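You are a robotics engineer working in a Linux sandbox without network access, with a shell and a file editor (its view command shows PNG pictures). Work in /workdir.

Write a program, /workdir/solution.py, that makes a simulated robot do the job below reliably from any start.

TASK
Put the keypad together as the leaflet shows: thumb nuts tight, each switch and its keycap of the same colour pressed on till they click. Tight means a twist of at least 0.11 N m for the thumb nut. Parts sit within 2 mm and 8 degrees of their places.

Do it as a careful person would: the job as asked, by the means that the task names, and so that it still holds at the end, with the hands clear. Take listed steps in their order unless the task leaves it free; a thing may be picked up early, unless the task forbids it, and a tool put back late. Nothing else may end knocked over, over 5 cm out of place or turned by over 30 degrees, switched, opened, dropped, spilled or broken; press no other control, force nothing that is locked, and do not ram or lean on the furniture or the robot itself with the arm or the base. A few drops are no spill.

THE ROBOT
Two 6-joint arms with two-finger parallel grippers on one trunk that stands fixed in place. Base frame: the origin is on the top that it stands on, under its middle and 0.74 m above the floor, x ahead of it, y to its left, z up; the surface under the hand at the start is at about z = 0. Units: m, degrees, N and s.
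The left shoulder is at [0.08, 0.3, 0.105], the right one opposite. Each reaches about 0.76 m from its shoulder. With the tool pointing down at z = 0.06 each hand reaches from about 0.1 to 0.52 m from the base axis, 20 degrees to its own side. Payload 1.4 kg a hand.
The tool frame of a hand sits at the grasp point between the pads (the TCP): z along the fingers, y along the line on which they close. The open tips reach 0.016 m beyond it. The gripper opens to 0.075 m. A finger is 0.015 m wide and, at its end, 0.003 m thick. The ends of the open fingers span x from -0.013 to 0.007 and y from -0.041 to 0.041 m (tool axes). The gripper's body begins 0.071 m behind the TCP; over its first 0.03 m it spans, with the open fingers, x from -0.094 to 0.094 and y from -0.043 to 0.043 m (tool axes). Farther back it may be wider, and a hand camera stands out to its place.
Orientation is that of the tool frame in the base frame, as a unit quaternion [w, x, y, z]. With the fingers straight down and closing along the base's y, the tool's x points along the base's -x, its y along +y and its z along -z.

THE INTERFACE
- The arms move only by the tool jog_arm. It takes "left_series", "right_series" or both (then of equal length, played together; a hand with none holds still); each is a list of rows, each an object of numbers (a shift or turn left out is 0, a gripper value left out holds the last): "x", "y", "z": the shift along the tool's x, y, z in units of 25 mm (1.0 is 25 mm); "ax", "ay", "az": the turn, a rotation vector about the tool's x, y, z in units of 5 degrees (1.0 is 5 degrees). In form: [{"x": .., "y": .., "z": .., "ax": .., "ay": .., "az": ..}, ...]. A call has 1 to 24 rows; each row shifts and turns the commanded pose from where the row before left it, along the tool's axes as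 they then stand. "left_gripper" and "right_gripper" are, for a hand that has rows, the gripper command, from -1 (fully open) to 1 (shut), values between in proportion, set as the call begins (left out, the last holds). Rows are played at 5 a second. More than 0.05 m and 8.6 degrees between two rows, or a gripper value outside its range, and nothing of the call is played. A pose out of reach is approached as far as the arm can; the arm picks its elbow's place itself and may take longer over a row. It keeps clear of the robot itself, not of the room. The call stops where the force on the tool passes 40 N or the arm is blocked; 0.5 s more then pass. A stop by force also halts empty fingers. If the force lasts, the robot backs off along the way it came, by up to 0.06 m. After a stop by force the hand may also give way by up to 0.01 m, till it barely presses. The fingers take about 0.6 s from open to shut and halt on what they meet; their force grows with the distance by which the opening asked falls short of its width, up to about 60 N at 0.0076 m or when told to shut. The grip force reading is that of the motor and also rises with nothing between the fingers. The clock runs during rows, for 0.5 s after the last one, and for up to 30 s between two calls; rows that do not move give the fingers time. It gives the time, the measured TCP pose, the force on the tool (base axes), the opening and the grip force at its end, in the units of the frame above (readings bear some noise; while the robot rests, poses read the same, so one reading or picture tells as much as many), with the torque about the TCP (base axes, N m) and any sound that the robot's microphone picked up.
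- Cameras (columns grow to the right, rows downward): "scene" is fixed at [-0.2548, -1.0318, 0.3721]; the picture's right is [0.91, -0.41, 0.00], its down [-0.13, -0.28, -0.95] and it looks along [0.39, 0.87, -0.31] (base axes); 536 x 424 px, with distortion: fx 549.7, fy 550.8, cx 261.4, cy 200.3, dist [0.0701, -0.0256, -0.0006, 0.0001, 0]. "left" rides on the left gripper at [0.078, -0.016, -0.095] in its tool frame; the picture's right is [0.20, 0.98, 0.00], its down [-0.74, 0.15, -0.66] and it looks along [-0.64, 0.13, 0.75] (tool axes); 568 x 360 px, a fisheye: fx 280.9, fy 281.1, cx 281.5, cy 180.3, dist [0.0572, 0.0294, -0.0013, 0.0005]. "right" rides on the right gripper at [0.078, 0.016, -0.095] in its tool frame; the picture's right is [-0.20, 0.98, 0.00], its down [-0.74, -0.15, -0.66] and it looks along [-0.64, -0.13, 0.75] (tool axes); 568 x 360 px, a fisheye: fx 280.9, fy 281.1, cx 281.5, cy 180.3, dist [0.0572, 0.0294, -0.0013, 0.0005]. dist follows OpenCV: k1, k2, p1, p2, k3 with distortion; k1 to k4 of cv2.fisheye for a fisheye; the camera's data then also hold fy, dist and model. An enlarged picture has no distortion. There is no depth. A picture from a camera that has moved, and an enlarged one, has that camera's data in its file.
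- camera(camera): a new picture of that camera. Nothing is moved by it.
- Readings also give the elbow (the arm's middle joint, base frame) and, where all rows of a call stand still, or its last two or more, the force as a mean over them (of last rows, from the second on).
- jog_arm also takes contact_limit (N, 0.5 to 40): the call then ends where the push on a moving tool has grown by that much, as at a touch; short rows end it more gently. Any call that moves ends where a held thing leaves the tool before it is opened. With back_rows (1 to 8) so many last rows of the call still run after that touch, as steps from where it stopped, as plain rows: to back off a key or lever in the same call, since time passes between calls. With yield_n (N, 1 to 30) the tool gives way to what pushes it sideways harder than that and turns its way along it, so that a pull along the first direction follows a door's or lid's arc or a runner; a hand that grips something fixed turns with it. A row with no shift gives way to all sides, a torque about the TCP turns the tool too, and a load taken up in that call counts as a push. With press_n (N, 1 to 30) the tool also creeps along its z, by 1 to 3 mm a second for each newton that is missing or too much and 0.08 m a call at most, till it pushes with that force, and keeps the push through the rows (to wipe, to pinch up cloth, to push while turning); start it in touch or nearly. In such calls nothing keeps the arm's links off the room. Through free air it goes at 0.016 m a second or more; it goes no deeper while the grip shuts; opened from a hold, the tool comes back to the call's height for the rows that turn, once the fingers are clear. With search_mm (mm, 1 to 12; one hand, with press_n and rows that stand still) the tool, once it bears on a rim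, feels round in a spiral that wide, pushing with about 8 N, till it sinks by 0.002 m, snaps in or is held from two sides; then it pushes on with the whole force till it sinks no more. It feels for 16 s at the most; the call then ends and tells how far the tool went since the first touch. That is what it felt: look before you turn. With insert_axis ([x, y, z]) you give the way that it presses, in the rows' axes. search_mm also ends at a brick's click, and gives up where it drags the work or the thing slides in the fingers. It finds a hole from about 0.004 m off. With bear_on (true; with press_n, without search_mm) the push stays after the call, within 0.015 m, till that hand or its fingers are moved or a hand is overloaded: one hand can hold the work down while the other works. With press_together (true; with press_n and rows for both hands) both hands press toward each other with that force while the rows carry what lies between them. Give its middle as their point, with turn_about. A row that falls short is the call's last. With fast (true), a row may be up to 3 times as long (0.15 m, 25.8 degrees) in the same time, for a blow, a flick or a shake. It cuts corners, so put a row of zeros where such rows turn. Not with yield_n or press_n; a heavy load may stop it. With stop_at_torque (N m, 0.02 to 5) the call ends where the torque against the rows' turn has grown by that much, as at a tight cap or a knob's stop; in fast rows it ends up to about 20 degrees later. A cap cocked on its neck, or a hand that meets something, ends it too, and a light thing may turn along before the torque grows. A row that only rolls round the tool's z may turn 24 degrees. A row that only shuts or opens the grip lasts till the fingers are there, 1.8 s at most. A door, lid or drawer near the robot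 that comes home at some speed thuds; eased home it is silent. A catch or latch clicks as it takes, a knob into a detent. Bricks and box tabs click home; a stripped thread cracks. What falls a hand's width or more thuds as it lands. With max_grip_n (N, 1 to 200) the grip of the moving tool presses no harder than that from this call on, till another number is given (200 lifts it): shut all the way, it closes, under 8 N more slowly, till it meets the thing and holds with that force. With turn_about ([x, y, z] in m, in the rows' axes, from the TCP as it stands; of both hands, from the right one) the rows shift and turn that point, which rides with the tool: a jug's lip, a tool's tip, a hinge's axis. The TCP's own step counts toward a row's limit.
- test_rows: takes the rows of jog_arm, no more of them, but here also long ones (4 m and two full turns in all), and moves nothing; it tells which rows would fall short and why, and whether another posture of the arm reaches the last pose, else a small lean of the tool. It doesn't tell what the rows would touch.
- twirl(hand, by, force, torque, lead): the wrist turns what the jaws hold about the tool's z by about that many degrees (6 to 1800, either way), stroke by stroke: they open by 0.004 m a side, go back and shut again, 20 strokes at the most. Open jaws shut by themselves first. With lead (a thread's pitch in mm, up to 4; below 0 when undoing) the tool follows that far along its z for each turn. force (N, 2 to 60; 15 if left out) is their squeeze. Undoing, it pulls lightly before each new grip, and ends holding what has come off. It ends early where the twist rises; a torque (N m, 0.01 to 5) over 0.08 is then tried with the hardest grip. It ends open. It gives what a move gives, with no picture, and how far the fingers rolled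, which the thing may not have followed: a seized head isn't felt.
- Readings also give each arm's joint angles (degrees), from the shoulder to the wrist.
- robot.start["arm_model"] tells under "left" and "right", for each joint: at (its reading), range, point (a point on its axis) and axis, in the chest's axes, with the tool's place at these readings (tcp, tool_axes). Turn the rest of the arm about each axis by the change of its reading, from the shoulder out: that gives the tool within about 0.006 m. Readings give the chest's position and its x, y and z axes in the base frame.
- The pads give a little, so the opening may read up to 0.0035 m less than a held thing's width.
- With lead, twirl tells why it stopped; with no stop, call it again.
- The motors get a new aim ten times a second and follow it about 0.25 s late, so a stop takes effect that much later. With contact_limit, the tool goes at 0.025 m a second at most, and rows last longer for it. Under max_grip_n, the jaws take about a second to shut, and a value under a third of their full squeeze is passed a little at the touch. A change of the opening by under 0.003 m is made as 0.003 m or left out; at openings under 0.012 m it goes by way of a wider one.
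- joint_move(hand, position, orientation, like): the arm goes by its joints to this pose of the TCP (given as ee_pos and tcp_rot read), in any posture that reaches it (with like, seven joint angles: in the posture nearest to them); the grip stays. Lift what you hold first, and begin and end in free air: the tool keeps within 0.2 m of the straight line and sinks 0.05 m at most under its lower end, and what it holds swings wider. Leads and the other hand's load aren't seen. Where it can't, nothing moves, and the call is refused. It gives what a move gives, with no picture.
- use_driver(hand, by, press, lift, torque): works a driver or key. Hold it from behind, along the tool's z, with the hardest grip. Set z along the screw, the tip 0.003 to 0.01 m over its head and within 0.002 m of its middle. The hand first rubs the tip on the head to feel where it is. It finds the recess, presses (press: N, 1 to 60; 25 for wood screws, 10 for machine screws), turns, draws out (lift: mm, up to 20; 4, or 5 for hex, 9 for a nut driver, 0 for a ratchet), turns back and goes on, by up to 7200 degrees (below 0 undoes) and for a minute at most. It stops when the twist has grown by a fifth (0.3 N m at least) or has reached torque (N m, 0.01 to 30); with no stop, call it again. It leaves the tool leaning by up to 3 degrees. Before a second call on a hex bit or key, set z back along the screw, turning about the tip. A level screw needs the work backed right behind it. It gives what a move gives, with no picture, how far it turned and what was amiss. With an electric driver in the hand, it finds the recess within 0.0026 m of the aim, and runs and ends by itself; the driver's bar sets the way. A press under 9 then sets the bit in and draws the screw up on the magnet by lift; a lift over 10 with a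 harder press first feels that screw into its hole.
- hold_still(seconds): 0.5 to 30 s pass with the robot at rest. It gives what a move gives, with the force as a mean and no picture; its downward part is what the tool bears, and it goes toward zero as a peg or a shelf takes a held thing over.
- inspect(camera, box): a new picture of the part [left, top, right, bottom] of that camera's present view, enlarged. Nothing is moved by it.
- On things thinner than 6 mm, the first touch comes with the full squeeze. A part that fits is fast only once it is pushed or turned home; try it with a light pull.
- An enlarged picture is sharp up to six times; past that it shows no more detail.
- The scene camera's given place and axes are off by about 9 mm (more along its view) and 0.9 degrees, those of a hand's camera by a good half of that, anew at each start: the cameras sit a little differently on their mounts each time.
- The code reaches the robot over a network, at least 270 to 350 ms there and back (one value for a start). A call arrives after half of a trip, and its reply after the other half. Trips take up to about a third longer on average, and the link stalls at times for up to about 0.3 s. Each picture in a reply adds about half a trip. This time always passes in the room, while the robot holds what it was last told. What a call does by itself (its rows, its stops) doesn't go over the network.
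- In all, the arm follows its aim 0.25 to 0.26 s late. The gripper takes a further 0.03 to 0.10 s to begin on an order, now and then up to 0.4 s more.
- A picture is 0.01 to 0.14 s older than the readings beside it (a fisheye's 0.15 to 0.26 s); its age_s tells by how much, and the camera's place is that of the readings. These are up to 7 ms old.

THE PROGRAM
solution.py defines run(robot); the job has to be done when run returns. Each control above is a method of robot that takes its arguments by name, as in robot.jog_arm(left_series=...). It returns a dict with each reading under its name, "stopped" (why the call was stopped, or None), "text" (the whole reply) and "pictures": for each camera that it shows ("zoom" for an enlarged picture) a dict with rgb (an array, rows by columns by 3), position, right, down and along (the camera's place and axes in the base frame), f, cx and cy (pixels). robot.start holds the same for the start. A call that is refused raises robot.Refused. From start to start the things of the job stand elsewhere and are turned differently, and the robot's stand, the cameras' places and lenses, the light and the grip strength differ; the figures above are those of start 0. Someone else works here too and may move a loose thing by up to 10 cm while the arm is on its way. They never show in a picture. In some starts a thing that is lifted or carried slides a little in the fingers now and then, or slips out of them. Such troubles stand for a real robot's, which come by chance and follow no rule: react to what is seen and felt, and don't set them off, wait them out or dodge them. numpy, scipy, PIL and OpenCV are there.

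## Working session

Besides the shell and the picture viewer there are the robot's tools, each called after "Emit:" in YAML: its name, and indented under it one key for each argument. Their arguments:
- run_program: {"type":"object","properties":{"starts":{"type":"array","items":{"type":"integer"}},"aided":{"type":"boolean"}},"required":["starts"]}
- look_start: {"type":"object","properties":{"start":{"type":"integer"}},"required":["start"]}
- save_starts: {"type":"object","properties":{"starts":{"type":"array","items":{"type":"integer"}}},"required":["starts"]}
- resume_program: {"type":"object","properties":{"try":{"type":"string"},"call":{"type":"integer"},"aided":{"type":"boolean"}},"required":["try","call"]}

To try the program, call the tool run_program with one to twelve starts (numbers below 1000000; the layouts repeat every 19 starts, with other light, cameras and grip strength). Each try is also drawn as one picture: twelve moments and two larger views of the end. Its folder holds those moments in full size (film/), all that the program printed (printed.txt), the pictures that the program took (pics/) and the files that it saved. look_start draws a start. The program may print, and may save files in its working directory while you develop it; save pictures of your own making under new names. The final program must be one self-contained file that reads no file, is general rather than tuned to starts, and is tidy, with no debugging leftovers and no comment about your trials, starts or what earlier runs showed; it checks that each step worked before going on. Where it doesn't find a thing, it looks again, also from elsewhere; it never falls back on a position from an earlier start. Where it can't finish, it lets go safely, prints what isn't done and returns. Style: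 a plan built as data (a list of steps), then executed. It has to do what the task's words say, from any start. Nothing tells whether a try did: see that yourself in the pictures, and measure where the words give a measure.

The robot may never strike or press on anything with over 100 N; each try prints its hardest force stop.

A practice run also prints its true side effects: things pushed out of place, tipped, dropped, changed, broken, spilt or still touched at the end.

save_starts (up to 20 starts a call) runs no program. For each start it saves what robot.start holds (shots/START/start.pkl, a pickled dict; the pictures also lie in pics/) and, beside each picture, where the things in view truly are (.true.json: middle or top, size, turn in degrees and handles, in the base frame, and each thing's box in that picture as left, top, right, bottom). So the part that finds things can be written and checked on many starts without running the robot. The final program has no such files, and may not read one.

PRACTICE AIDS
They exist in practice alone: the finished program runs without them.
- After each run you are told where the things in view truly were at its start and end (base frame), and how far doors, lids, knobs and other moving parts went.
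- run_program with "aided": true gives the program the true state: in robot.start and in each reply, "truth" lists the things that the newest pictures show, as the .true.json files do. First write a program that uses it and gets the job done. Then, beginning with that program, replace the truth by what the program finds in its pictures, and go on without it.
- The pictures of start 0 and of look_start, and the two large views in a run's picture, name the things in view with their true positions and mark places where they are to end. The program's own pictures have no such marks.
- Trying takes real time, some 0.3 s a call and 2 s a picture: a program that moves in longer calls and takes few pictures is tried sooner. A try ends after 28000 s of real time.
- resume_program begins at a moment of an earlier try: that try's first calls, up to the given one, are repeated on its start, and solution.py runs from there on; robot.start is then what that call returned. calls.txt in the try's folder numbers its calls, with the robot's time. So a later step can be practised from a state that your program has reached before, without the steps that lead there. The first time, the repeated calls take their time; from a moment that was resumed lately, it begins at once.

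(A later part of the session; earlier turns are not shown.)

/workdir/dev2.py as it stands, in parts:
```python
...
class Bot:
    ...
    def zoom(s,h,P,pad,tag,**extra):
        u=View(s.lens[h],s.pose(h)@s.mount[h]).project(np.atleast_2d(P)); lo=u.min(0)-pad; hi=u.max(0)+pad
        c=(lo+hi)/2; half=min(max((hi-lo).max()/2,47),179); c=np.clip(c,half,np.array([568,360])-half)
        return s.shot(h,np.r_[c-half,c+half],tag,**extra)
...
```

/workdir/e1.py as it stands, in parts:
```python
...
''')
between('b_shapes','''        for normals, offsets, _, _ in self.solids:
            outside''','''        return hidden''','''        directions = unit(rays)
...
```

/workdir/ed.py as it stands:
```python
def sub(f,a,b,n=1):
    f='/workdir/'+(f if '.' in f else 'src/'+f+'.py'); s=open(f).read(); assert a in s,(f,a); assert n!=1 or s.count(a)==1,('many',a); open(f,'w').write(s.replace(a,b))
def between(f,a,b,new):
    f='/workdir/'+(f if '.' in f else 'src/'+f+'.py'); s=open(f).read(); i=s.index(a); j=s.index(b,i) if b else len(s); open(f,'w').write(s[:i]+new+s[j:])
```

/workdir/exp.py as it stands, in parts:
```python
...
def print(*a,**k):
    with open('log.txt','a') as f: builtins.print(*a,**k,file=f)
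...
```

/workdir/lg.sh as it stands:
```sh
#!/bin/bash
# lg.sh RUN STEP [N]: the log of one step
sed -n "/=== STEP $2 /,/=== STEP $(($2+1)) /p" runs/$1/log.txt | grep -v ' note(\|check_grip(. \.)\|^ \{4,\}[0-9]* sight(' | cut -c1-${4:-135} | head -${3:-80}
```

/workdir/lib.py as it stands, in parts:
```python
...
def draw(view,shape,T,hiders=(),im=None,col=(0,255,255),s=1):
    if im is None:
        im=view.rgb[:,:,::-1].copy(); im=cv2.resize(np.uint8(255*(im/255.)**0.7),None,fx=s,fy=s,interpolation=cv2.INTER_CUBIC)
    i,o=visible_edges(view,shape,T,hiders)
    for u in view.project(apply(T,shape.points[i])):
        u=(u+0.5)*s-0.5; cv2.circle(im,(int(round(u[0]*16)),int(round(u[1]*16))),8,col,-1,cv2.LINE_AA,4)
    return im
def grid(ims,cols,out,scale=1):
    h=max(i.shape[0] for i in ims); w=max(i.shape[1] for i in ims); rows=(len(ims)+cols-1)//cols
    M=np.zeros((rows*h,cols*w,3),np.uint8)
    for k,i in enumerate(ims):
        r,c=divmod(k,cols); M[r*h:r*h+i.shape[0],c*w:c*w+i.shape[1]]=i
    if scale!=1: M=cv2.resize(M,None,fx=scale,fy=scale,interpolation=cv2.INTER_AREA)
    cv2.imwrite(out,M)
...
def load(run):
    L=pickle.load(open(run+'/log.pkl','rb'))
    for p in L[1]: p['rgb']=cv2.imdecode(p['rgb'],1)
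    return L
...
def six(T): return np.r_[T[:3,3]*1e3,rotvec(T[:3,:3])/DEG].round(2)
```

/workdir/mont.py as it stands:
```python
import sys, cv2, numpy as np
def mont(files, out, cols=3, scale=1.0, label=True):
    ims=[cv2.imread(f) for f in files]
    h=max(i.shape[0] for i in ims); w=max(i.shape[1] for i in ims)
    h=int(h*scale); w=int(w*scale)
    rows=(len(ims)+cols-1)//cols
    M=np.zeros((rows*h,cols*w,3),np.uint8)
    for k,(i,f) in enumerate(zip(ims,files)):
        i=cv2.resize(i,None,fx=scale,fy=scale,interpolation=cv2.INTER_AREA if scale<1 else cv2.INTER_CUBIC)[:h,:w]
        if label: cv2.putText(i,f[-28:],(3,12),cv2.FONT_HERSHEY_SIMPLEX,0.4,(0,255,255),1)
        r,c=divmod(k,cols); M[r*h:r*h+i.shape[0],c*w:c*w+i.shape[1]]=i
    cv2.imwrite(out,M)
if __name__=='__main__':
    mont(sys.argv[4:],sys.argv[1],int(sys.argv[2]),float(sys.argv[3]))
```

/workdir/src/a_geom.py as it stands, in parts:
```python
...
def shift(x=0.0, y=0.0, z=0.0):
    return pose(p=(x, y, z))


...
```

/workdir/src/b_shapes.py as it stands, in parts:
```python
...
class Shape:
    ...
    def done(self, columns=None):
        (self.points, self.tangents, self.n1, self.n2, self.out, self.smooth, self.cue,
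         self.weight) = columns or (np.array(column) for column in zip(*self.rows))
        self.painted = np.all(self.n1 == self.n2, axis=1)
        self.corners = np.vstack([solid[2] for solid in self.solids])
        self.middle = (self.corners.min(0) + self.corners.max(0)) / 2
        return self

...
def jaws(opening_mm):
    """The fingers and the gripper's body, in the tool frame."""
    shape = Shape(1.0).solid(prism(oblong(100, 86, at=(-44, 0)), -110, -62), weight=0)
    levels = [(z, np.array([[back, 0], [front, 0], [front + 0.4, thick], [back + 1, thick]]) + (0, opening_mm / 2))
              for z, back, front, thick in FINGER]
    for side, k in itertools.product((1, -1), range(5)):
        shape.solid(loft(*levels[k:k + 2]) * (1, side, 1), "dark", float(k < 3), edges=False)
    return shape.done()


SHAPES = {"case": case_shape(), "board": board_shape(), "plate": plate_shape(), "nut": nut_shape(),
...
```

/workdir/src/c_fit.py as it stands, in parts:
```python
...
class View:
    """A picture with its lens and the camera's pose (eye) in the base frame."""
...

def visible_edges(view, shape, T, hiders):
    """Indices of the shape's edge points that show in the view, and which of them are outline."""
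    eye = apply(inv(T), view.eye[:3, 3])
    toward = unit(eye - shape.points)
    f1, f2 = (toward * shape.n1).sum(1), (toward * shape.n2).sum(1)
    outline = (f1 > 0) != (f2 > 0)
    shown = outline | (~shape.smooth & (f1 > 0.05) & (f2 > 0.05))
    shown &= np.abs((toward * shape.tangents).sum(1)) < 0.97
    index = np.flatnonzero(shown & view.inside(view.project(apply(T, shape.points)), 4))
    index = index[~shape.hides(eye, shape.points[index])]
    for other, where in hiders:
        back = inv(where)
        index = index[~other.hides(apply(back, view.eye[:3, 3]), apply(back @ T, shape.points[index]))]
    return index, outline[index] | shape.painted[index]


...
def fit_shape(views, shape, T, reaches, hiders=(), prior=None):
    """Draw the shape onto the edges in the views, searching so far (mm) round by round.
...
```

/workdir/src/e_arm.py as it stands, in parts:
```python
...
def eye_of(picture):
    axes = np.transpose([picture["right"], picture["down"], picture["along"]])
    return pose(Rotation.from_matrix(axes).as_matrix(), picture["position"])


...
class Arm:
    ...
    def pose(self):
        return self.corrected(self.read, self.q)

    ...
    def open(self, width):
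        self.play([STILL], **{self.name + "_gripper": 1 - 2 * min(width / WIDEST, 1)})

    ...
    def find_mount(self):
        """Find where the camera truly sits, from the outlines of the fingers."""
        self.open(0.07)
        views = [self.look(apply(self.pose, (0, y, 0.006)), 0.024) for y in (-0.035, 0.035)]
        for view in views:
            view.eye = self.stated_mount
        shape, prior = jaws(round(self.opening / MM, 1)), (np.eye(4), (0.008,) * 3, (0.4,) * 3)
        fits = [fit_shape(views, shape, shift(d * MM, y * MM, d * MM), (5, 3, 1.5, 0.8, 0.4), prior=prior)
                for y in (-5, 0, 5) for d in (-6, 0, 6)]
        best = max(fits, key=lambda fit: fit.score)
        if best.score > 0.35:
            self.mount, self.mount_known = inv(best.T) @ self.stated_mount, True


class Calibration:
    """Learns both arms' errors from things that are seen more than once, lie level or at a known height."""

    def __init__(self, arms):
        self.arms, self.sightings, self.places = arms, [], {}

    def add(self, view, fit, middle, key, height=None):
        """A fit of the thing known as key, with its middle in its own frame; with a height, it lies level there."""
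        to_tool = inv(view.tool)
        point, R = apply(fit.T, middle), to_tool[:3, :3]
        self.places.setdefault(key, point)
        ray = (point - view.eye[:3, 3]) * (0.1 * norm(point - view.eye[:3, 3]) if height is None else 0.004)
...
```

View /workdir/v/a.png

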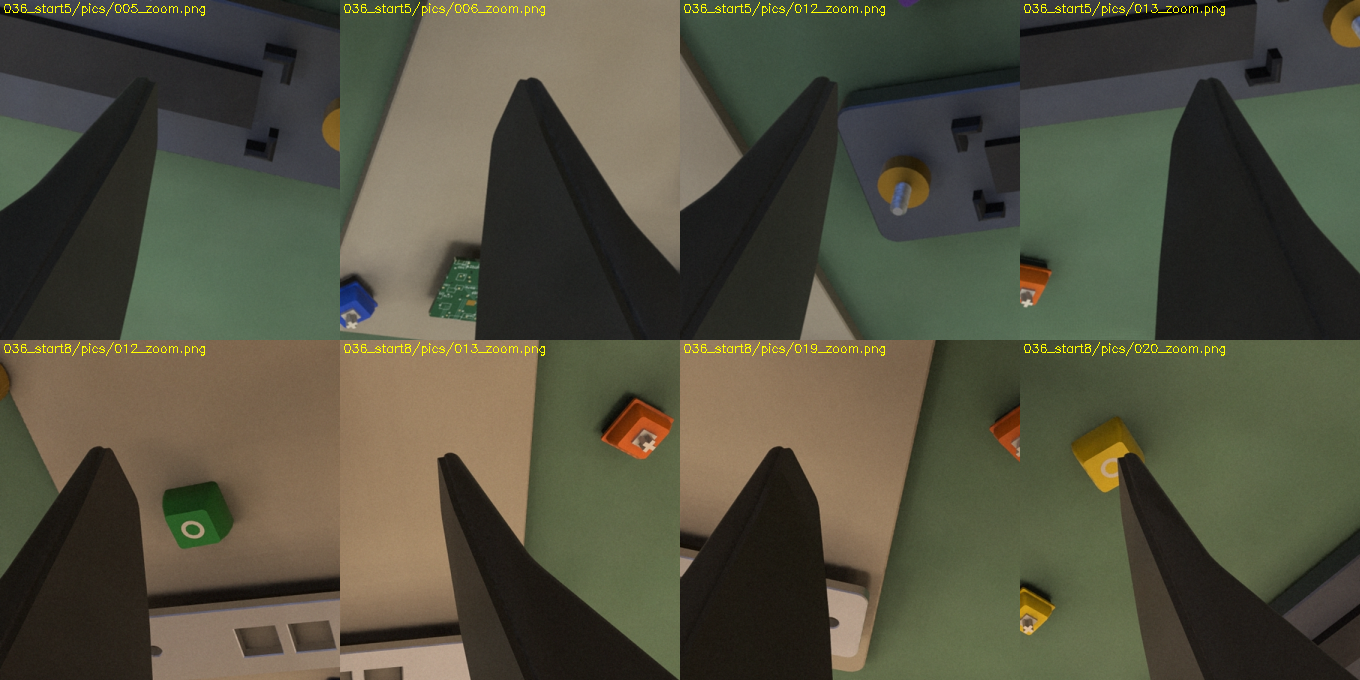

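```bash
cd /workdir; cat > m1.py <<'E'
from lib import *
import json
st=pickle.load(open('shots/0/start.pkl','rb'))
def stated(name):
    w,x,y,z=st[name+'_tcp_rot']; read=pose(Rotation.from_quat([x,y,z,w]).as_matrix(),st[name+'_ee_pos']); return inv(read)@eye_of(st['pictures'][name])
MOUNT={n:stated(n) for n in('left','right')}
def pairs(run):
    out=[]; fs=sorted(glob.glob(run+'/pics/*zoom.png'))
    L=[l for l in open(run+'/log.txt') if 'find_mount' in l]
    for k,l in enumerate(L):
        name='left' if '(L)' in l else 'right'; vs=[]
        for f in fs[2*k:2*k+2]:
            d=json.load(open(f[:-3]+'json')); d['rgb']=cv2.imread(f)[:,:,::-1]; vs.append(View(d,MOUNT[name]))
        out.append((name,vs,'True' in l))
    return out
if __name__=='__main__':
  ims=[]
  for run in ('runs/036_start5','runs/036_start8'):
    for name,vs,ok in pairs(run):
        shape,prior=jaws(70),(np.eye(4),(0.008,)*3,(0.4,)*3)
        fits=[fit_shape(vs,shape,shift(x*MM,y*MM,z*MM),(5,3,1.5,0.8,0.4),prior=prior) for x in(-8,0,8) for y in(-5,0,5) for z in(-8,0,8)]
        fits.sort(key=lambda f:-f.score)
        print(run,name,ok,[(round(f.score,2),six(f.T).round(1).tolist()) for f in fits[:1]],np.round([f.score for f in fits],2)[:12])
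        if not ok: ims+=[draw(v,shape,fits[0].T) for v in vs]
  grid(ims[:2]+ims[6:8],4,'v/a.png',0.8)
E
python m1.py; ls -d runs/*/log.txt | wc -l; grep -l find_mount runs/*/log.txt | tr '\n' ' '
```

```text
runs/036_start5 left False [(np.float64(0.51), [7.7, -4.2, -9.5, -0.0, -0.3, -0.4])] [0.51 0.5  0.5  0.35 0.32 0.27 0.26 0.24 0.23 0.21 0.2  0.19]
runs/036_start5 left False [(np.float64(0.52), [7.7, -4.1, -9.5, -0.0, -0.3, -0.4])] [0.52 0.52 0.51 0.51 0.28 0.26 0.25 0.24 0.24 0.23 0.22 0.22]
runs/036_start5 left False [(np.float64(0.52), [7.7, -4.1, -9.5, -0.0, -0.4, -0.4])] [0.52 0.52 0.51 0.51 0.3  0.24 0.22 0.21 0.21 0.21 0.19 0.18]
runs/036_start5 right True [(np.float64(0.59), [-10.4, 1.8, 6.1, -0.1, -0.6, 0.4])] [0.59 0.59 0.59 0.58 0.58 0.57 0.32 0.28 0.27 0.26 0.25 0.21]
runs/036_start8 left True [(np.float64(0.58), [-9.9, 3.2, 6.6, -0.2, -0.8, -0.1])] [0.58 0.58 0.58 0.58 0.58 0.57 0.32 0.31 0.3  0.27 0.26 0.25]
runs/036_start8 right False [(np.float64(0.57), [2.7, -6.2, -5.0, -0.0, -0.2, 0.4])] [0.57 0.57 0.56 0.32 0.3  0.26 0.22 0.21 0.2  0.18 0.17 0.17]
runs/036_start8 right False [(np.float64(0.56), [2.7, -6.2, -5.0, -0.0, -0.2, 0.4])] [0.56 0.56 0.56 0.31 0.27 0.25 0.23 0.2  0.18 0.18 0.17 0.15]
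runs/036_start8 right False [(np.float64(0.53), [2.7, -6.2, -5.0, -0.0, -0.3, 0.4])] [0.53 0.53 0.35 0.3  0.27 0.22 0.22 0.19 0.19 0.17 0.15 0.15]
32
runs/029_start0/log.txt runs/029_start15/log.txt runs/029_start2/log.txt runs/029_start4/log.txt runs/030_start0/log.txt runs/030_start2/log.txt runs/031_start0/log.txt runs/031_start2/log.txt runs/031_start3/log.txt runs/036_start0/log.txt runs/036_start14/log.txt runs/036_start2/log.txt runs/036_start4/log.txt runs/036_start5/log.txt runs/036_start8/log.txt 
```

View /workdir/v/a.png

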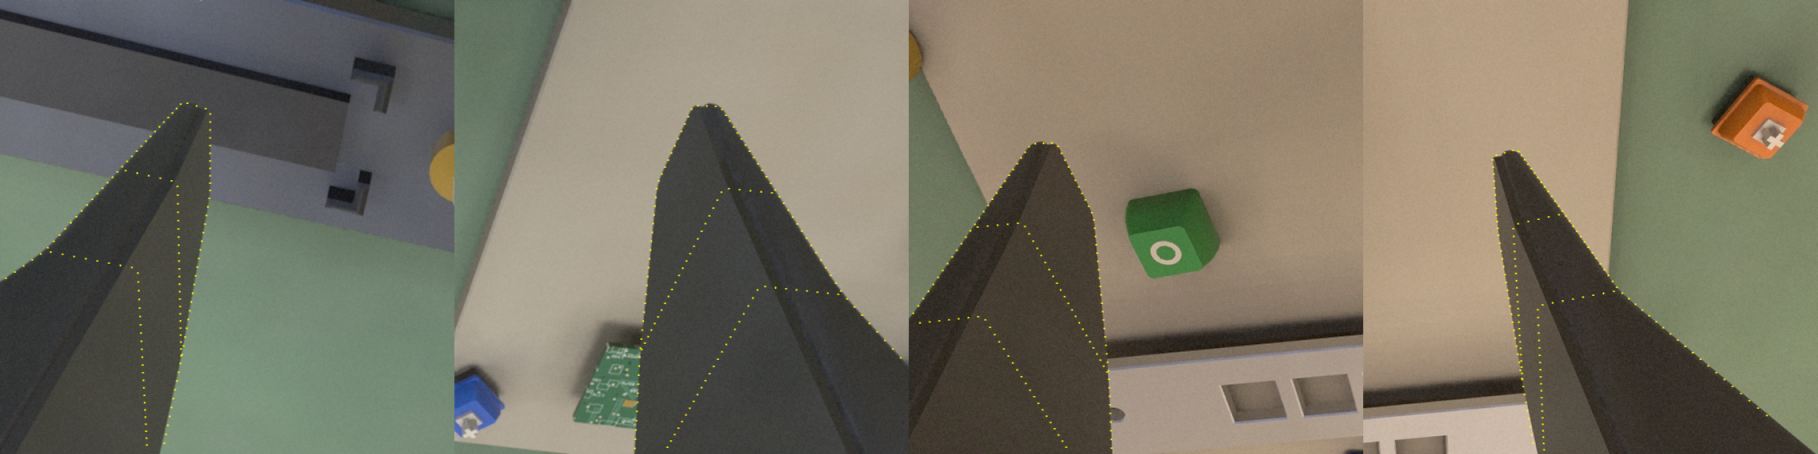

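```bash
cd /workdir; python - <<'E'
from ed import *
sub('b_shapes','''"dark", float(k < 3), edges=False)
    return shape.done()''','''"dark", float(k < 3), edges=False)
    shape.done()
    shape.weight *= (np.abs(shape.tangents[:, 2]) > 0.01) | (shape.points[:, 2] > 0.015)
    return shape''')
between('e_arm','        fits = [fit_shape(views, shape, shift(d','\n\n\nclass Calibration','''        best = Fit(np.eye(4))
        for offset in sorted(itertools.product(range(-9, 10, 3), range(-9, 10, 3), range(-16, 17, 8)), key=norm):
            start = pose(p=self.stated_mount[:3, :3] @ offset * MM)
            best = max(best, fit_shape(views, shape, start, (5, 3, 1.5, 0.8, 0.4), prior=prior), key=score_of)
            if best.score > 0.7:
                break
        if best.score > 0.6:
            best = fit_shape(views, shape, best.T, (1, 0.6, 0.4, 0.3), prior=prior)
            self.mount, self.mount_known = inv(best.T) @ self.stated_mount, True''')
sub('c_fit','''def visible_edges(''','''def score_of(fit):
    return fit.score


def visible_edges(''')
E
cat > m2.py <<'E'
from m1 import *
for run in sorted(glob.glob('runs/029*')+glob.glob('runs/036*')+['runs/031_start3']):
    for name,vs,ok in pairs(run):
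        shape,prior=jaws(70),(np.eye(4),(0.008,)*3,(0.4,)*3); best=Fit(np.eye(4)); t=time.time(); sc=[]
        for offset in sorted(itertools.product(range(-9, 10, 3), range(-9, 10, 3), range(-16, 17, 8)), key=norm):
            f=fit_shape(vs, shape, pose(p=MOUNT[name][:3, :3] @ offset * MM), (5, 3, 1.5, 0.8, 0.4), prior=prior); sc.append(f.score)
            best = max(best, f, key=score_of)
            if best.score>0.7: break
        b2=fit_shape(vs, shape, best.T, (1, 0.6, 0.4, 0.3), prior=prior)
        print(run[5:],name,ok,len(sc),'%.2f %.2f wrong %.2f'%(best.score,b2.score,max(sc[:-1],default=0)),six(inv(MOUNT[name])@best.T@MOUNT[name])[:3].round(1),six(inv(best.T)@b2.T).round(1),'%.1fs'%(time.time()-t))
E
python m2.py
```

```text
029_start0 left True 1 0.84 0.84 wrong 0.00 [-1.1  1.   1. ] [-0. -0.  0. -0.  0. -0.] 0.1s
029_start0 right True 5 0.82 0.83 wrong 0.29 [ 4.6  0.9 10.4] [ 0. -0. -0. -0.  0. -0.] 0.1s
029_start15 left True 1 0.86 0.88 wrong 0.00 [-3.4  7.7 -2.4] [ 0.  0. -0.  0.  0.  0.] 0.1s
029_start15 right False 2 0.81 0.82 wrong 0.38 [ -3.3   2.8 -14.6] [0. 0. 0. 0. 0. 0.] 0.1s
029_start15 right False 2 0.84 0.84 wrong 0.39 [ -3.3   2.8 -14.7] [-0.  0. -0.  0.  0.  0.] 0.1s
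029_start15 right False 6 0.86 0.86 wrong 0.39 [ -3.3   2.8 -14.6] [ 0. -0. -0. -0.  0. -0.] 0.2s
029_start2 left True 1 0.92 0.92 wrong 0.00 [-0.7  6.6 -1.5] [ 0.  0. -0.  0.  0.  0.] 0.1s
029_start2 right True 1 0.94 0.94 wrong 0.00 [-1.   5.4 -8.1] [ 0.  0. -0. -0. -0.  0.] 0.1s
029_start4 left True 1 0.83 0.83 wrong 0.00 [-5.4 -2.6 -0.6] [-0. -0.  0. -0.  0. -0.] 0.1s
029_start4 right True 1 0.92 0.92 wrong 0.00 [-0.3  2.  -6.4] [-0.  0. -0.  0. -0.  0.] 0.1s
031_start3 left True 1 0.93 0.93 wrong 0.00 [-4.6  6.9  0.5] [-0. -0.  0. -0.  0. -0.] 0.1s
031_start3 right True 1 0.91 0.92 wrong 0.00 [ 5.9  6.7 -3.1] [ 0. -0. -0. -0. -0. -0.] 0.1s
036_start0 left True 1 0.84 0.84 wrong 0.00 [-1.1  1.   1. ] [ 0. -0.  0. -0.  0. -0.] 0.1s
036_start0 right True 5 0.83 0.83 wrong 0.35 [ 4.6  0.9 10.4] [ 0. -0. -0. -0.  0. -0.] 0.1s
036_start14 left True 1 0.87 0.88 wrong 0.00 [-2.9 -0.7  1.9] [ 0.  0. -0.  0. -0.  0.] 0.1s
036_start14 right True 1 0.92 0.92 wrong 0.00 [3.4 0.3 3.6] [-0.  0. -0.  0. -0.  0.] 0.1s
036_start2 left True 1 0.91 0.91 wrong 0.00 [-0.7  6.6 -1.5] [ 0.  0. -0.  0.  0.  0.] 0.1s
036_start2 right True 1 0.94 0.94 wrong 0.00 [-1.   5.4 -8.1] [ 0.  0. -0. -0. -0.  0.] 0.1s
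036_start4 left True 1 0.83 0.83 wrong 0.00 [-5.4 -2.6 -0.6] [-0. -0.  0. -0.  0. -0.] 0.1s
036_start4 right True 1 0.92 0.92 wrong 0.00 [-0.3  2.  -6.4] [-0.  0. -0.  0. -0.  0.] 0.1s
036_start5 left False 2 0.86 0.87 wrong 0.46 [ -3.   -0.8 -12.7] [ 0.  0. -0.  0.  0.  0.] 0.1s
036_start5 left False 2 0.88 0.87 wrong 0.44 [ -3.   -0.8 -12.7] [-0. -0. -0. -0. -0. -0.] 0.1s
036_start5 left False 2 0.87 0.87 wrong 0.43 [ -2.9  -0.8 -12.7] [-0. -0. -0. -0. -0. -0.] 0.1s
036_start5 right True 1 0.94 0.94 wrong 0.00 [ 4.   2.1 11. ] [ 0. -0. -0. -0. -0. -0.] 0.1s
036_start8 left True 4 0.93 0.93 wrong 0.40 [ 1.   1.7 11.8] [ 0.  0. -0.  0.  0. -0.] 0.1s
036_start8 right False 2 0.89 0.90 wrong 0.07 [-6.2  1.7 -4.7] [-0.  0. -0. -0.  0.  0.] 0.1s
036_start8 right False 2 0.89 0.89 wrong 0.10 [-6.2  1.8 -4.7] [ 0. -0. -0. -0.  0. -0.] 0.1s
036_start8 right False 6 0.81 0.81 wrong 0.38 [-6.2  1.6 -4.7] [ 0. -0. -0. -0.  0. -0.] 0.2s
```

```bash
cd /workdir; python - <<'E'
from ed import *
sub('e_arm','''            best = fit_shape(views, shape, best.T, (1, 0.6, 0.4, 0.3), prior=prior)
''','')
sub('e_arm','itertools.product(range(-9, 10, 3), range(-9, 10, 3), range(-16, 17, 8))','itertools.product(range(-12, 13, 3), range(-12, 13, 3), range(-24, 25, 8))')
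E
./lg.sh 036_start4 0 200 150 | grep -v "open(\|travel(" | head -90;  grep -n "note(" runs/036_start4/log.txt | grep "plate\|board\|case" | head -20 | cut -c1-120; ./lg.sh 036_start4 2 30 150
```

```text
=== STEP 0 stand the case call 0 t 0 real 0
6 find_mount(L) -> None (True, array([ 0.62, -6.01,  0.31, -0.07, -0.27,  0.05])) 
12 find_mount(R) -> None (True, array([ 3.19,  1.12, -5.09, -0.69,  0.32,  0.36])) 
12 search([case board plate brass nut])
  16 scan(R)
    19 rec hue 4 [ 369. -382.    9.] switch 0.42 <370 -371 10 h180 t82> tilt 82
    20 rec hue 49 [579. -63.   9.] keycap 1.02 <593 -54 -6 h31 t2> tilt 2
    21 rec hue 221 [ 525. -122.    9.] keycap 1.08 <536 -116 -4 h-20 t2> tilt 2
    = (15, array([-1., -0., -0.]))
  27 scan(L)
    31 rec hue 8 [394. 495.   9.] switch 1.09 <393 496 5 h-36 t0> tilt 0
    32 rec hue 51 [563. -32.   9.] keycap 1.02 <569 -36 -2 h-55 t1> tilt 1
    33 rec hue 47 [409. 541.   9.] switch 1.09 <410 543 3 h-4 t1> tilt 1
    34 rec hue 118 [351.  72.   9.] keycap 1.06 <353 70 4 h-131 t0> tilt 0
    35 rec hue 221 [305. 588.   9.] switch 1.02 <305 594 -1 h-9 t0> tilt 0
    = (9, array([ 1.9, -2.4,  0.3]))
  40 scan(R)
    42 rec hue 8 [92. 30.  9.] keycap 1.01 <71 67 -16 h48 t1> tilt 1
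    43 rec hue 49 [177. 108.   9.] nut 1.10 <164 149 -17 h11 t2> tilt 2
    44 rec hue 49 [571. -65.   9.] keycap 1.04 <583 -48 -7 h33 t2> tilt 2
    = (7, array([ 0.3, -1. , -1.4]))
  49 scan(L)
    51 refit case 0.96 n561 d [ 4.7 -1.8 -0.2 -0.1 -0.1  0.1]
    52 refit board 1.03 n617 d [-1.1  0.1 -0.5  0.6  0.2  0.3]
    53 rec hue 8 [64. 68.  9.] keycap 1.04 <57 56 -5 h-131 t1> tilt 1
    54 rec hue 24 [261. 163.   9.] keycap 1.06 <262 155 -2 h-125 t0> tilt 0
    55 rec hue 46 [186. 208.   9.] nut 1.01 <183 201 -3 h151 t1> tilt 1
    56 rec hue 277 [187. 286.   9.] keycap 1.03 <183 281 -3 h-179 t0> tilt 0
    = (4, array([ 2.1, -2.4, -0.2]))
  60 scan(L)
    62 rec hue 24 [188. 539.   9.] switch 0.95 <184 539 -3 h125 t1> tilt 1
    63 rec hue 121 [127. 472.   9.] switch 0.93 <121 469 -4 h167 t1> tilt 1
    = (2, array([ 2.1, -2.4, -0.2]))
  68 scan(R)
    = (1, array([-0.4, -1.8, -3.7]))
  73 scan(R)
    = (1, array([-0.4, -1.8, -3.7]))
  79 scan(L)
    = (1, array([ 2. , -2.4,  0. ]))
  85 scan(R)
    = (1, array([-0.4, -1.8, -3.7]))
  91 scan(L)
    = (1, array([ 2. , -2.4,  0. ]))
  97 scan(R)
    = (1, array([-0.4, -1.8, -3.7]))
  103 scan(L)
    = (1, array([ 2. , -2.4,  0. ]))
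  109 scan(R)
    = (1, array([-0.4, -1.8, -3.7]))
  113 scan(R)
    = (1, array([-0.4, -1.8, -3.7]))
  119 scan(L)
    = (1, array([ 2. , -2.4,  0. ]))
  123 scan(L)
    125 rec hue 277 [410. 335.   9.] switch 0.97 <406 339 14 h-168 t62> tilt 118
    = (0, array([ 2. , -2.4,  0. ]))
125 case_move([lay the board lay the plate tighten the brass nut tighten the brass nut]) -> [L g(0,0,0) <399 199 -0 h78 t0>]  cpu 22.8
125 approach(L case g(0,0,0))
  132 refit case 1.07 n580 d [-1.2  0.7 -0.1 -0.1 -0.  -0.3]
132 pick(L case g(0,0,0))
  133 settle(L <428 214 39 h-102 t0> 0.0015 2) -> None [ 0.2 -1.  -0.9  0.2 -0.  -0. ] 
  134 refit case 1.05 n594 d [-0.5  0.1 -0.   0.  -0.  -0. ]
  135 settle(L <428 213 26 h-102 t0> 0.0015 2) -> None [-0.3  0.4  0.1  0.   0.  -0. ] 
  136 refit case 1.04 n598 d [ 0.  -0.2  0.1  0.2  0.2 -0. ]
  137 settle(L <428 213 19 h-103 t0>) -> None [ 0.6 -0.2 -0.3 -0.  -0.1  0. ] 
  138 shut(L 50) -> None F[-1.6, 1.1, 0.6] w53.7 
  140 settle(L <428 213 33 h-102 t0> 0.003 3) -> None [-1.7 -0.1  4.7 -0.6 -0.5  0.2] 
    141 refit case 1.02 n600 d [-0.3 -0.1  0.5 -0.6 -0.3 -0.1]
  141 check_grip(L) -> None (array([   1. ,   -0.1,   18.7,    0.1, -179.9,   -0.9]), np.float64(0.82)) 
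141 put_down(L <399 199 -0 h78 t0>)
  146 settle(L <399 200 25 h-102 t1> 0.002 2) -> None [ 1.2  1.1  0.3 -0.1 -0.  -0.2] 
  151 lower(L <399 199 -0 h78 t0>) -> 5.08 F[-0.7, 0.2, -2.5] w53.7 
  154 settle(L <403 195 57 h-102 t2> 0.006 3) -> None [-0.4 -1.3 -1.3  0.3 -0.   0. ] 
  155 refit case 1.04 n595 d [-0.2  0.3 -1.2 -0.  -0.  -0. ]
155 sight(L) -> . 1.04 
[('case', '<399 199 0 h78 t0>'), ('board', '<473 454 14 h-88 t1>'), ('plate', '<-80 -497 47 h-1 t5>'), ('brass nut', '<150 132 3 h13 t1>'), ('brass nu
=== STEP 1 lay the board call 155 t 211 real 186
21:    29 note(case . 0.82) -> None <424 211 -0 h78 t0> 
22:    30 note(board . 0.83) -> None <469 453 14 h-88 t0> 
46:    51 note(case . 0.96 True) -> None <428 214 -0 h78 t0> 
48:    52 note(board . 1.03 True) -> None <472 454 14 h-88 t1> 
67:    70 note(plate . 0.61) -> None <-80 -496 47 h-1 t5> 
106:  132 note(case . 1.07 True) -> None <428 213 -0 h78 t0> 
110:  134 note(case . 1.05 False) -> None <428 212 -0 h78 t0> 
113:  136 note(case . 1.04 False) -> None <428 212 -0 h77 t0> 
126:  155 note(case . 1.04) -> None <399 199 0 h78 t0> 
135:  160 note(board . 1.06 True) -> None <474 453 14 h-88 t0> 
139:  163 note(board . 1.04 False) -> None <474 453 14 h-88 t0> 
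142:  165 note(board . 1.04 False) -> None <474 453 14 h-88 t0> 
151:    176 note(case . 0.91) -> None <399 196 -0 h78 t0> 
155:      178 note(case . 0.91) -> None <399 196 -1 h78 t0> 
159:      180 note(case . 0.93) -> None <399 196 -1 h78 t0> 
163:      182 note(case . 0.93) -> None <399 196 -0 h78 t0> 
167:      184 note(case . 0.92) -> None <399 197 -0 h78 t0> 
171:      186 note(case . 0.95) -> None <399 198 -0 h78 t0> 
175:      188 note(case . 0.95) -> None <399 198 -1 h78 t0> 
179:      190 note(case . 0.95) -> None <399 197 -1 h78 t0> 
=== STEP 2 lay the plate call 194 t 255 real 229
194 choose(lay the plate [plate]) -> [plate R g(180,-24,76)]  
194 approach(R plate g(180,-24,76))
  199 travel(R <14 -501 112 h0 t20>) -> None  
  200 open(R 0.046) -> None F[0.4, 0.2, 0.0] w45.5 tw -0.01 
  201 refit plate 0.57 n530 d [-54.5 -18.7 -10.5   1.1  -1.1  -0.3]
201 search([plate])
  202 open(R 0.013) -> None F[-1.0, -1.5, 0.4] w12.5 tw 0.03 
  205 travel(R <-10 -561 150 h165 t0>) -> None  
  205 scan(R)
    = (1, array([-0.4, -1.8, -3.8]))
  207 open(L 0.013) -> None F[0.6, 0.0, 1.2] w13.2 tw 0.02 
  212 travel(L <294 435 150 h-150 t0>) -> None  
  212 scan(L)
    = (1, array([ 2.1, -2.6, -0.4]))
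  218 travel(R <294 -435 150 h60 t0>) -> None  
  218 scan(R)
    = (1, array([-0.4, -1.8, -3.8]))
  223 travel(R <330 -300 150 h-90 t0>) -> None  
  223 scan(R)
    = (1, array([-0.4, -1.8, -3.8]))
  229 travel(L <294 165 150 h60 t0>) -> None  
  229 scan(L)
    = (0, array([ 2.1, -2.6, -0.4]))
231 choose(lay the plate [plate]) -> [None None None]  
PRINT lay the plate: there is no way to take it
233 search([plate])
  234 travel(L <294 165 150 h60 t0>) -> None  
  234 scan(L)
    = (0, array([ 2.1, -2.6, -0.4]))
```

```bash
cd /workdir; grep "note(plate" runs/036_start4/log.txt | cut -c1-100; D=runs/036_start4/dbg; python mont.py v/a.png 3 1 $D/0016_scan.jpg $D/0027_scan.jpg $D/0040_scan.jpg $D/0068_scan.jpg $D/0229_scan.jpg $D/0234_scan.jpg; cp runs/036_start4/chart.png v/b.png; python - <<'E'
import json,glob
for f in glob.glob('/workdir/shots/4/pics/*scene.true.json'):
    for t in json.load(open(f)) if isinstance(json.load(open(f)),list) else json.load(open(f))['things']: print({k:t[k] for k in t if k in('name','centre','yaw','size')})
E
```

```text
    70 note(plate . 0.61) -> None <-80 -496 47 h-1 t5> 
    231 note(plate . 0.82) -> None <444 -17 14 h-92 t0> 
    236 note(plate . 0.82) -> None <444 -17 14 h-92 t0> 
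    241 note(plate . 0.82) -> None <444 -17 14 h88 t0> 
    246 note(plate . 0.82) -> None <444 -17 14 h-92 t0> 
    251 note(plate . 0.82) -> None <443 -18 14 h-92 t0> 
    256 note(plate . 0.82) -> None <444 -17 14 h88 t0> 
    261 note(plate . 0.82) -> None <444 -18 15 h88 t0> 
    266 note(plate . 0.82) -> None <444 -18 15 h88 t0> 
{'name': 'keypad case', 'centre': [0.426, 0.211, 0.015], 'size': [0.204, 0.054, 0.03], 'yaw': 78.0}
{'name': 'circuit board', 'centre': [0.472, 0.452, 0.013], 'size': [0.126, 0.034, 0.005], 'yaw': -87.0}
{'name': 'switch plate', 'centre': [0.443, -0.019, 0.016], 'size': [0.194, 0.034, 0.004], 'yaw': -92.0}
{'name': 'thumb nut', 'centre': [0.181, 0.2, 0.006], 'size': [0.018, 0.018, 0.012], 'yaw': -67.0}
{'name': 'thumb nut', 'centre': [0.146, 0.146, 0.006], 'size': [0.018, 0.018, 0.012], 'yaw': 122.0}
{'name': 'red switch', 'centre': [0.393, 0.494, 0.014], 'size': [0.016, 0.016, 0.016], 'yaw': 145.0}
{'name': 'yellow switch', 'centre': [0.41, 0.539, 0.014], 'size': [0.016, 0.016, 0.016], 'yaw': -4.0}
{'name': 'blue switch', 'centre': [0.306, 0.593, 0.008], 'size': [0.016, 0.016, 0.016], 'yaw': -9.0}
{'name': 'purple switch', 'centre': [0.406, 0.331, 0.006], 'size': [0.016, 0.016, 0.016], 'yaw': -78.0}
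{'name': 'red keycap', 'centre': [0.059, 0.059, 0.006], 'size': [0.018, 0.018, 0.012], 'yaw': 50.0}
{'name': 'orange keycap', 'centre': [0.259, 0.154, 0.006], 'size': [0.018, 0.018, 0.012], 'yaw': 146.0}
{'name': 'yellow keycap', 'centre': [0.57, -0.033, 0.006], 'size': [0.018, 0.018, 0.012], 'yaw': 125.0}
{'name': 'green keycap', 'centre': [0.353, 0.071, 0.012], 'size': [0.018, 0.018, 0.012], 'yaw': 49.0}
{'name': 'blue keycap', 'centre': [0.519, -0.099, 0.006], 'size': [0.018, 0.018, 0.012], 'yaw': 164.0}
{'name': 'purple keycap', 'centre': [0.182, 0.279, 0.006], 'size': [0.018, 0.018, 0.012], 'yaw': 1.0}
{'name': 'cell', 'centre': [0.37, -0.34, 0.015], 'size': [0.065, 0.018, 0.018], 'yaw': -90.0}[ WARN:0@0.007] global loadsave.cpp:275 findDecoder imread_('runs/036_start4/dbg/0016_scan.jpg'): can't open/read file: check file path/integrity
[ WARN:0@0.007] global loadsave.cpp:275 findDecoder imread_('runs/036_start4/dbg/0027_scan.jpg'): can't open/read file: check file path/integrity
[ WARN:0@0.007] global loadsave.cpp:275 findDecoder imread_('runs/036_start4/dbg/0040_scan.jpg'): can't open/read file: check file path/integrity
[ WARN:0@0.007] global loadsave.cpp:275 findDecoder imread_('runs/036_start4/dbg/0068_scan.jpg'): can't open/read file: check file path/integrity
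[ WARN:0@0.007] global loadsave.cpp:275 findDecoder imread_('runs/036_start4/dbg/0229_scan.jpg'): can't open/read file: check file path/integrity
[ WARN:0@0.007] global loadsave.cpp:275 findDecoder imread_('runs/036_start4/dbg/0234_scan.jpg'): can't open/read file: check file path/integrity
Traceback (most recent call last):
  File "/workdir/mont.py", line 14, in <module>
    mont(sys.argv[4:],sys.argv[1],int(sys.argv[2]),float(sys.argv[3]))
    ~~~~^^^^^^^^^^^^^^^^^^^^^^^^^^^^^^^^^^^^^^^^^^^^^^^^^^^^^^^^^^^^^^
  File "/workdir/mont.py", line 4, in mont
    h=max(i.shape[0] for i in ims); w=max(i.shape[1] for i in ims)
  File "/workdir/mont.py", line 4, in <genexpr>
    h=max(i.shape[0] for i in ims); w=max(i.shape[1] for i in ims)
          ^^^^^^^
AttributeError: 'NoneType' object has no attribute 'shape'
```

View /workdir/v/a.png

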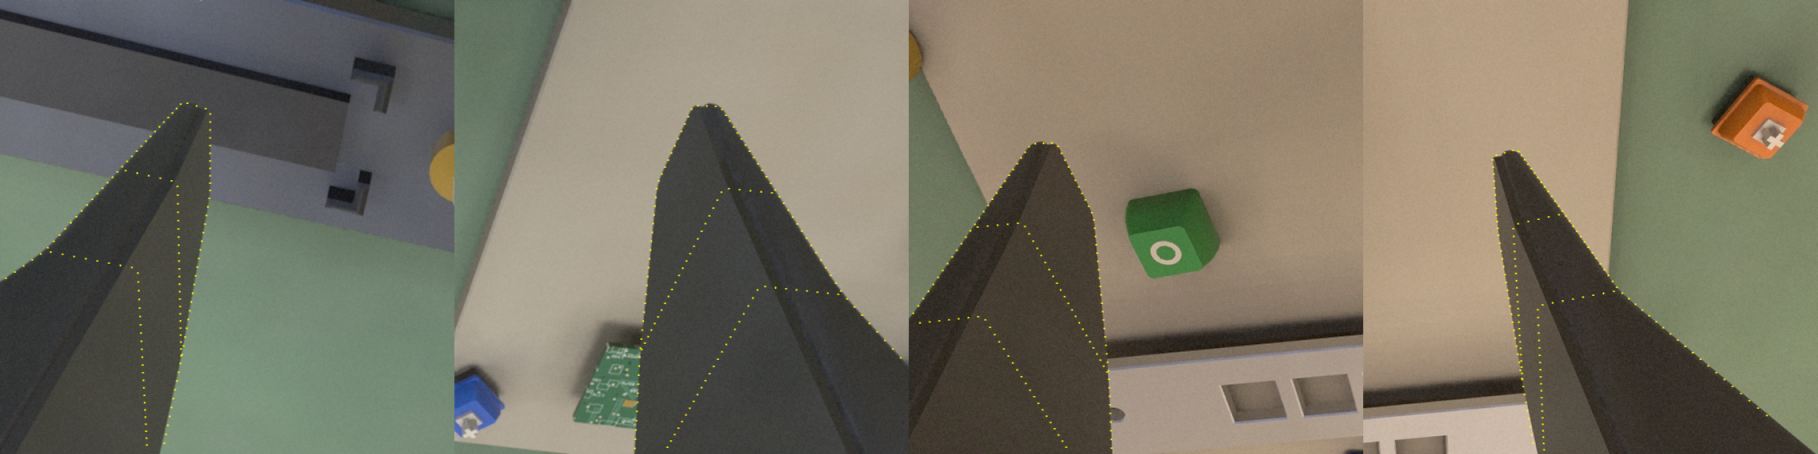

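```bash
cd /workdir; D=runs/036_start4/dbg; python mont.py v/a.png 3 1 $(ls $D/*scan.jpg | head -4) $D/0201_plate.jpg runs/036_start4/chart.png
```

```text
(no output)
```

View /workdir/v/a.png

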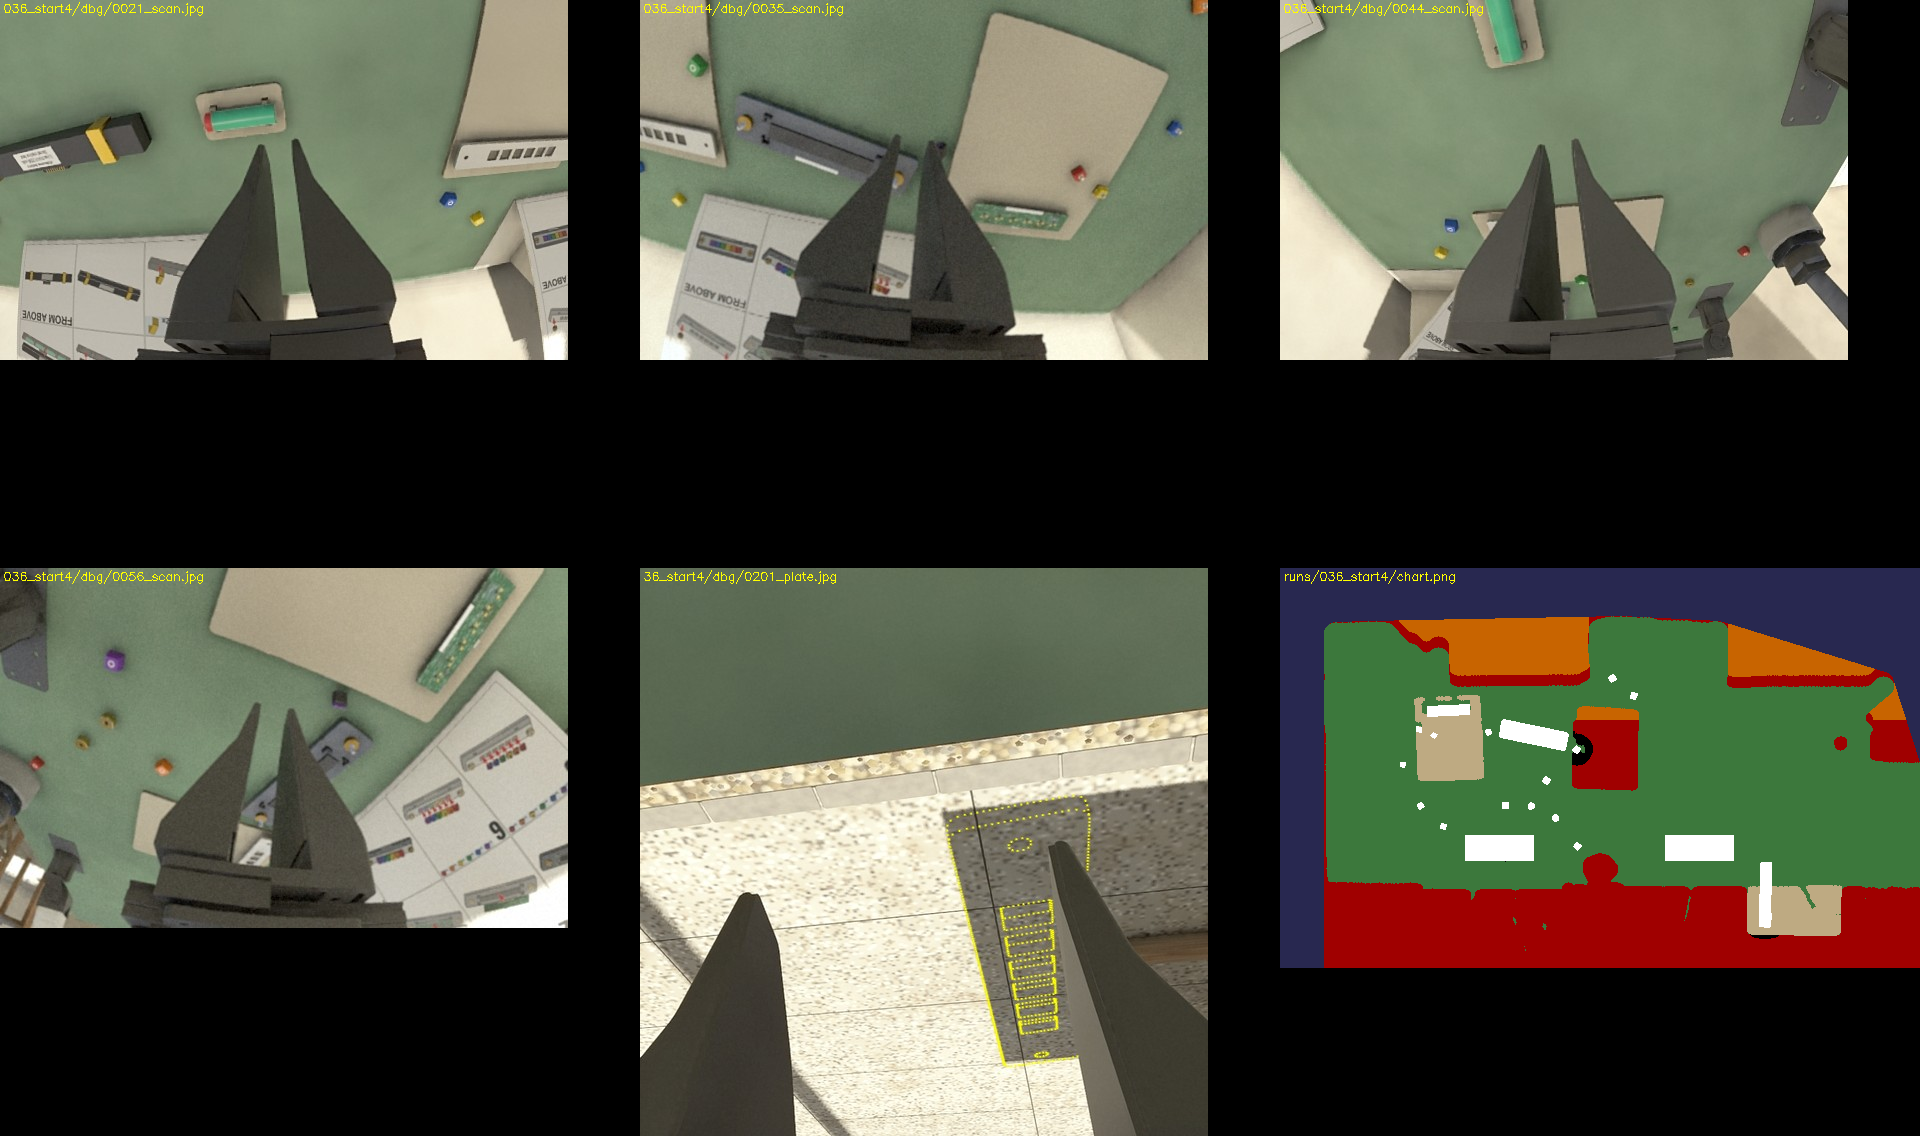

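```bash
cd /workdir; ./lg.sh 036_start0 14 45 150 | tail -28; ls runs/036_start0/dbg/*green_keycap* | head
```

```text
  986 travel(R <316 -218 66 h94 t1>) -> None  
    987 refit case 1.05 n688 d [-0.4  0.4 -0.3 -0.  -0.3 -0. ]
  987 sight(R) -> . 1.05 
  988 feed(R <10 0 29 h-90 t0>)
    989 miss [-1.6 -0.6 13.1 -0.1 -0.1  0.1] 1.70 F[0.3, 0.2, -0.3] w17.0
    991 miss [ 1.1 -0.2  7.5 -0.1 -0.3  0.2] 1.16 F[-0.3, 1.1, 0.6] w17.0
    993 miss [-1.  -0.1  6.5 -0.2  0.2  0.2] 0.99 F[0.0, -0.4, 0.2] w17.0
    995 miss [-0.2  0.7  5.3  0.  -0.1 -0.4] 0.82 F[0.0, -0.6, 0.8] w17.0
    997 miss [ 0.1 -0.2  5.1  0.  -0.1 -0.4] 0.24 F[1.6, -0.9, 1.6] w17.0
    999 miss [ 0.2 -0.2  2.4 -0.  -0.  -0.4] 0.32 F[-0.1, -0.1, 0.7] w17.0
    1001 miss [-0.3 -0.2  1.3 -0.   0.2  0.1] 0.38 F[0.6, -0.9, 3.4] w17.0
    = (np.float64(2.9179178331671904), 'F[0.6, -0.9, 3.4] w17.0')
1002 shut(R 200) -> None F[1.4, -0.8, 3.9] w17.0 
  [1003 jog_arm] None ['heard: snap']
1003 press(R 30 10) -> None ('F[-2.6, -3.6, 27.0] w17.0', 'z 42.1') 
1004 press(R 2 12) -> None ('F[-1.2, -2.2, 4.7] w17.0', 'z 45.8') 
1005 open(R 0.029) -> None F[0.5, 0.4, 0.3] w29.1 tw 0.01 
1007 settle(R <316 -218 76 h94 t2> 0.006 3) -> None [-0.5 -1.1 -0.3 -0.1 -0.2 -0.2] 
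    1008 refit case 1.04 n766 d [ 0.7  0.1  0.2 -0.1  0.  -0.2]
  1008 sight(R green keycap) -> . 1.04 
  1008 refit green keycap 0.72 n95 d [  1.4   1.3  -1.6 -54.   -6.9 -12.3]
1008 locate_on_case(R green keycap) -> [<9 -1 31 h-98 t54> .] [  1.2  -0.2   0.6 -54.   -6.9 -12.3] 
PRINT click the green keycap: it doesn't lie on its seat
1010 choose(click the green keycap [green keycap]) -> [green keycap R g(270,24,0)]  
1010 approach(R green keycap g(270,24,0))
  1013 travel(R <323 -249 84 h-100 t31>) -> None  
  1014 open(R 0.03) -> None F[-1.7, -0.1, -0.4] w29.1 tw -0.01 
  1015 refit green keycap 0.39 n253 d [-1.2  2.5 -0.3 56.1  8.6 10.3]
runs/036_start0/dbg/0975_green_keycap.jpg
runs/036_start0/dbg/0975_green_keycap.pkl
runs/036_start0/dbg/0977_green_keycap.jpg
runs/036_start0/dbg/0977_green_keycap.pkl
runs/036_start0/dbg/0979_green_keycap.jpg
runs/036_start0/dbg/0983_green_keycap.jpg
runs/036_start0/dbg/1008_green_keycap.jpg
runs/036_start0/dbg/1008_green_keycap.pkl
runs/036_start0/dbg/1015_green_keycap.jpg
runs/036_start0/dbg/1015_green_keycap.pkl
```

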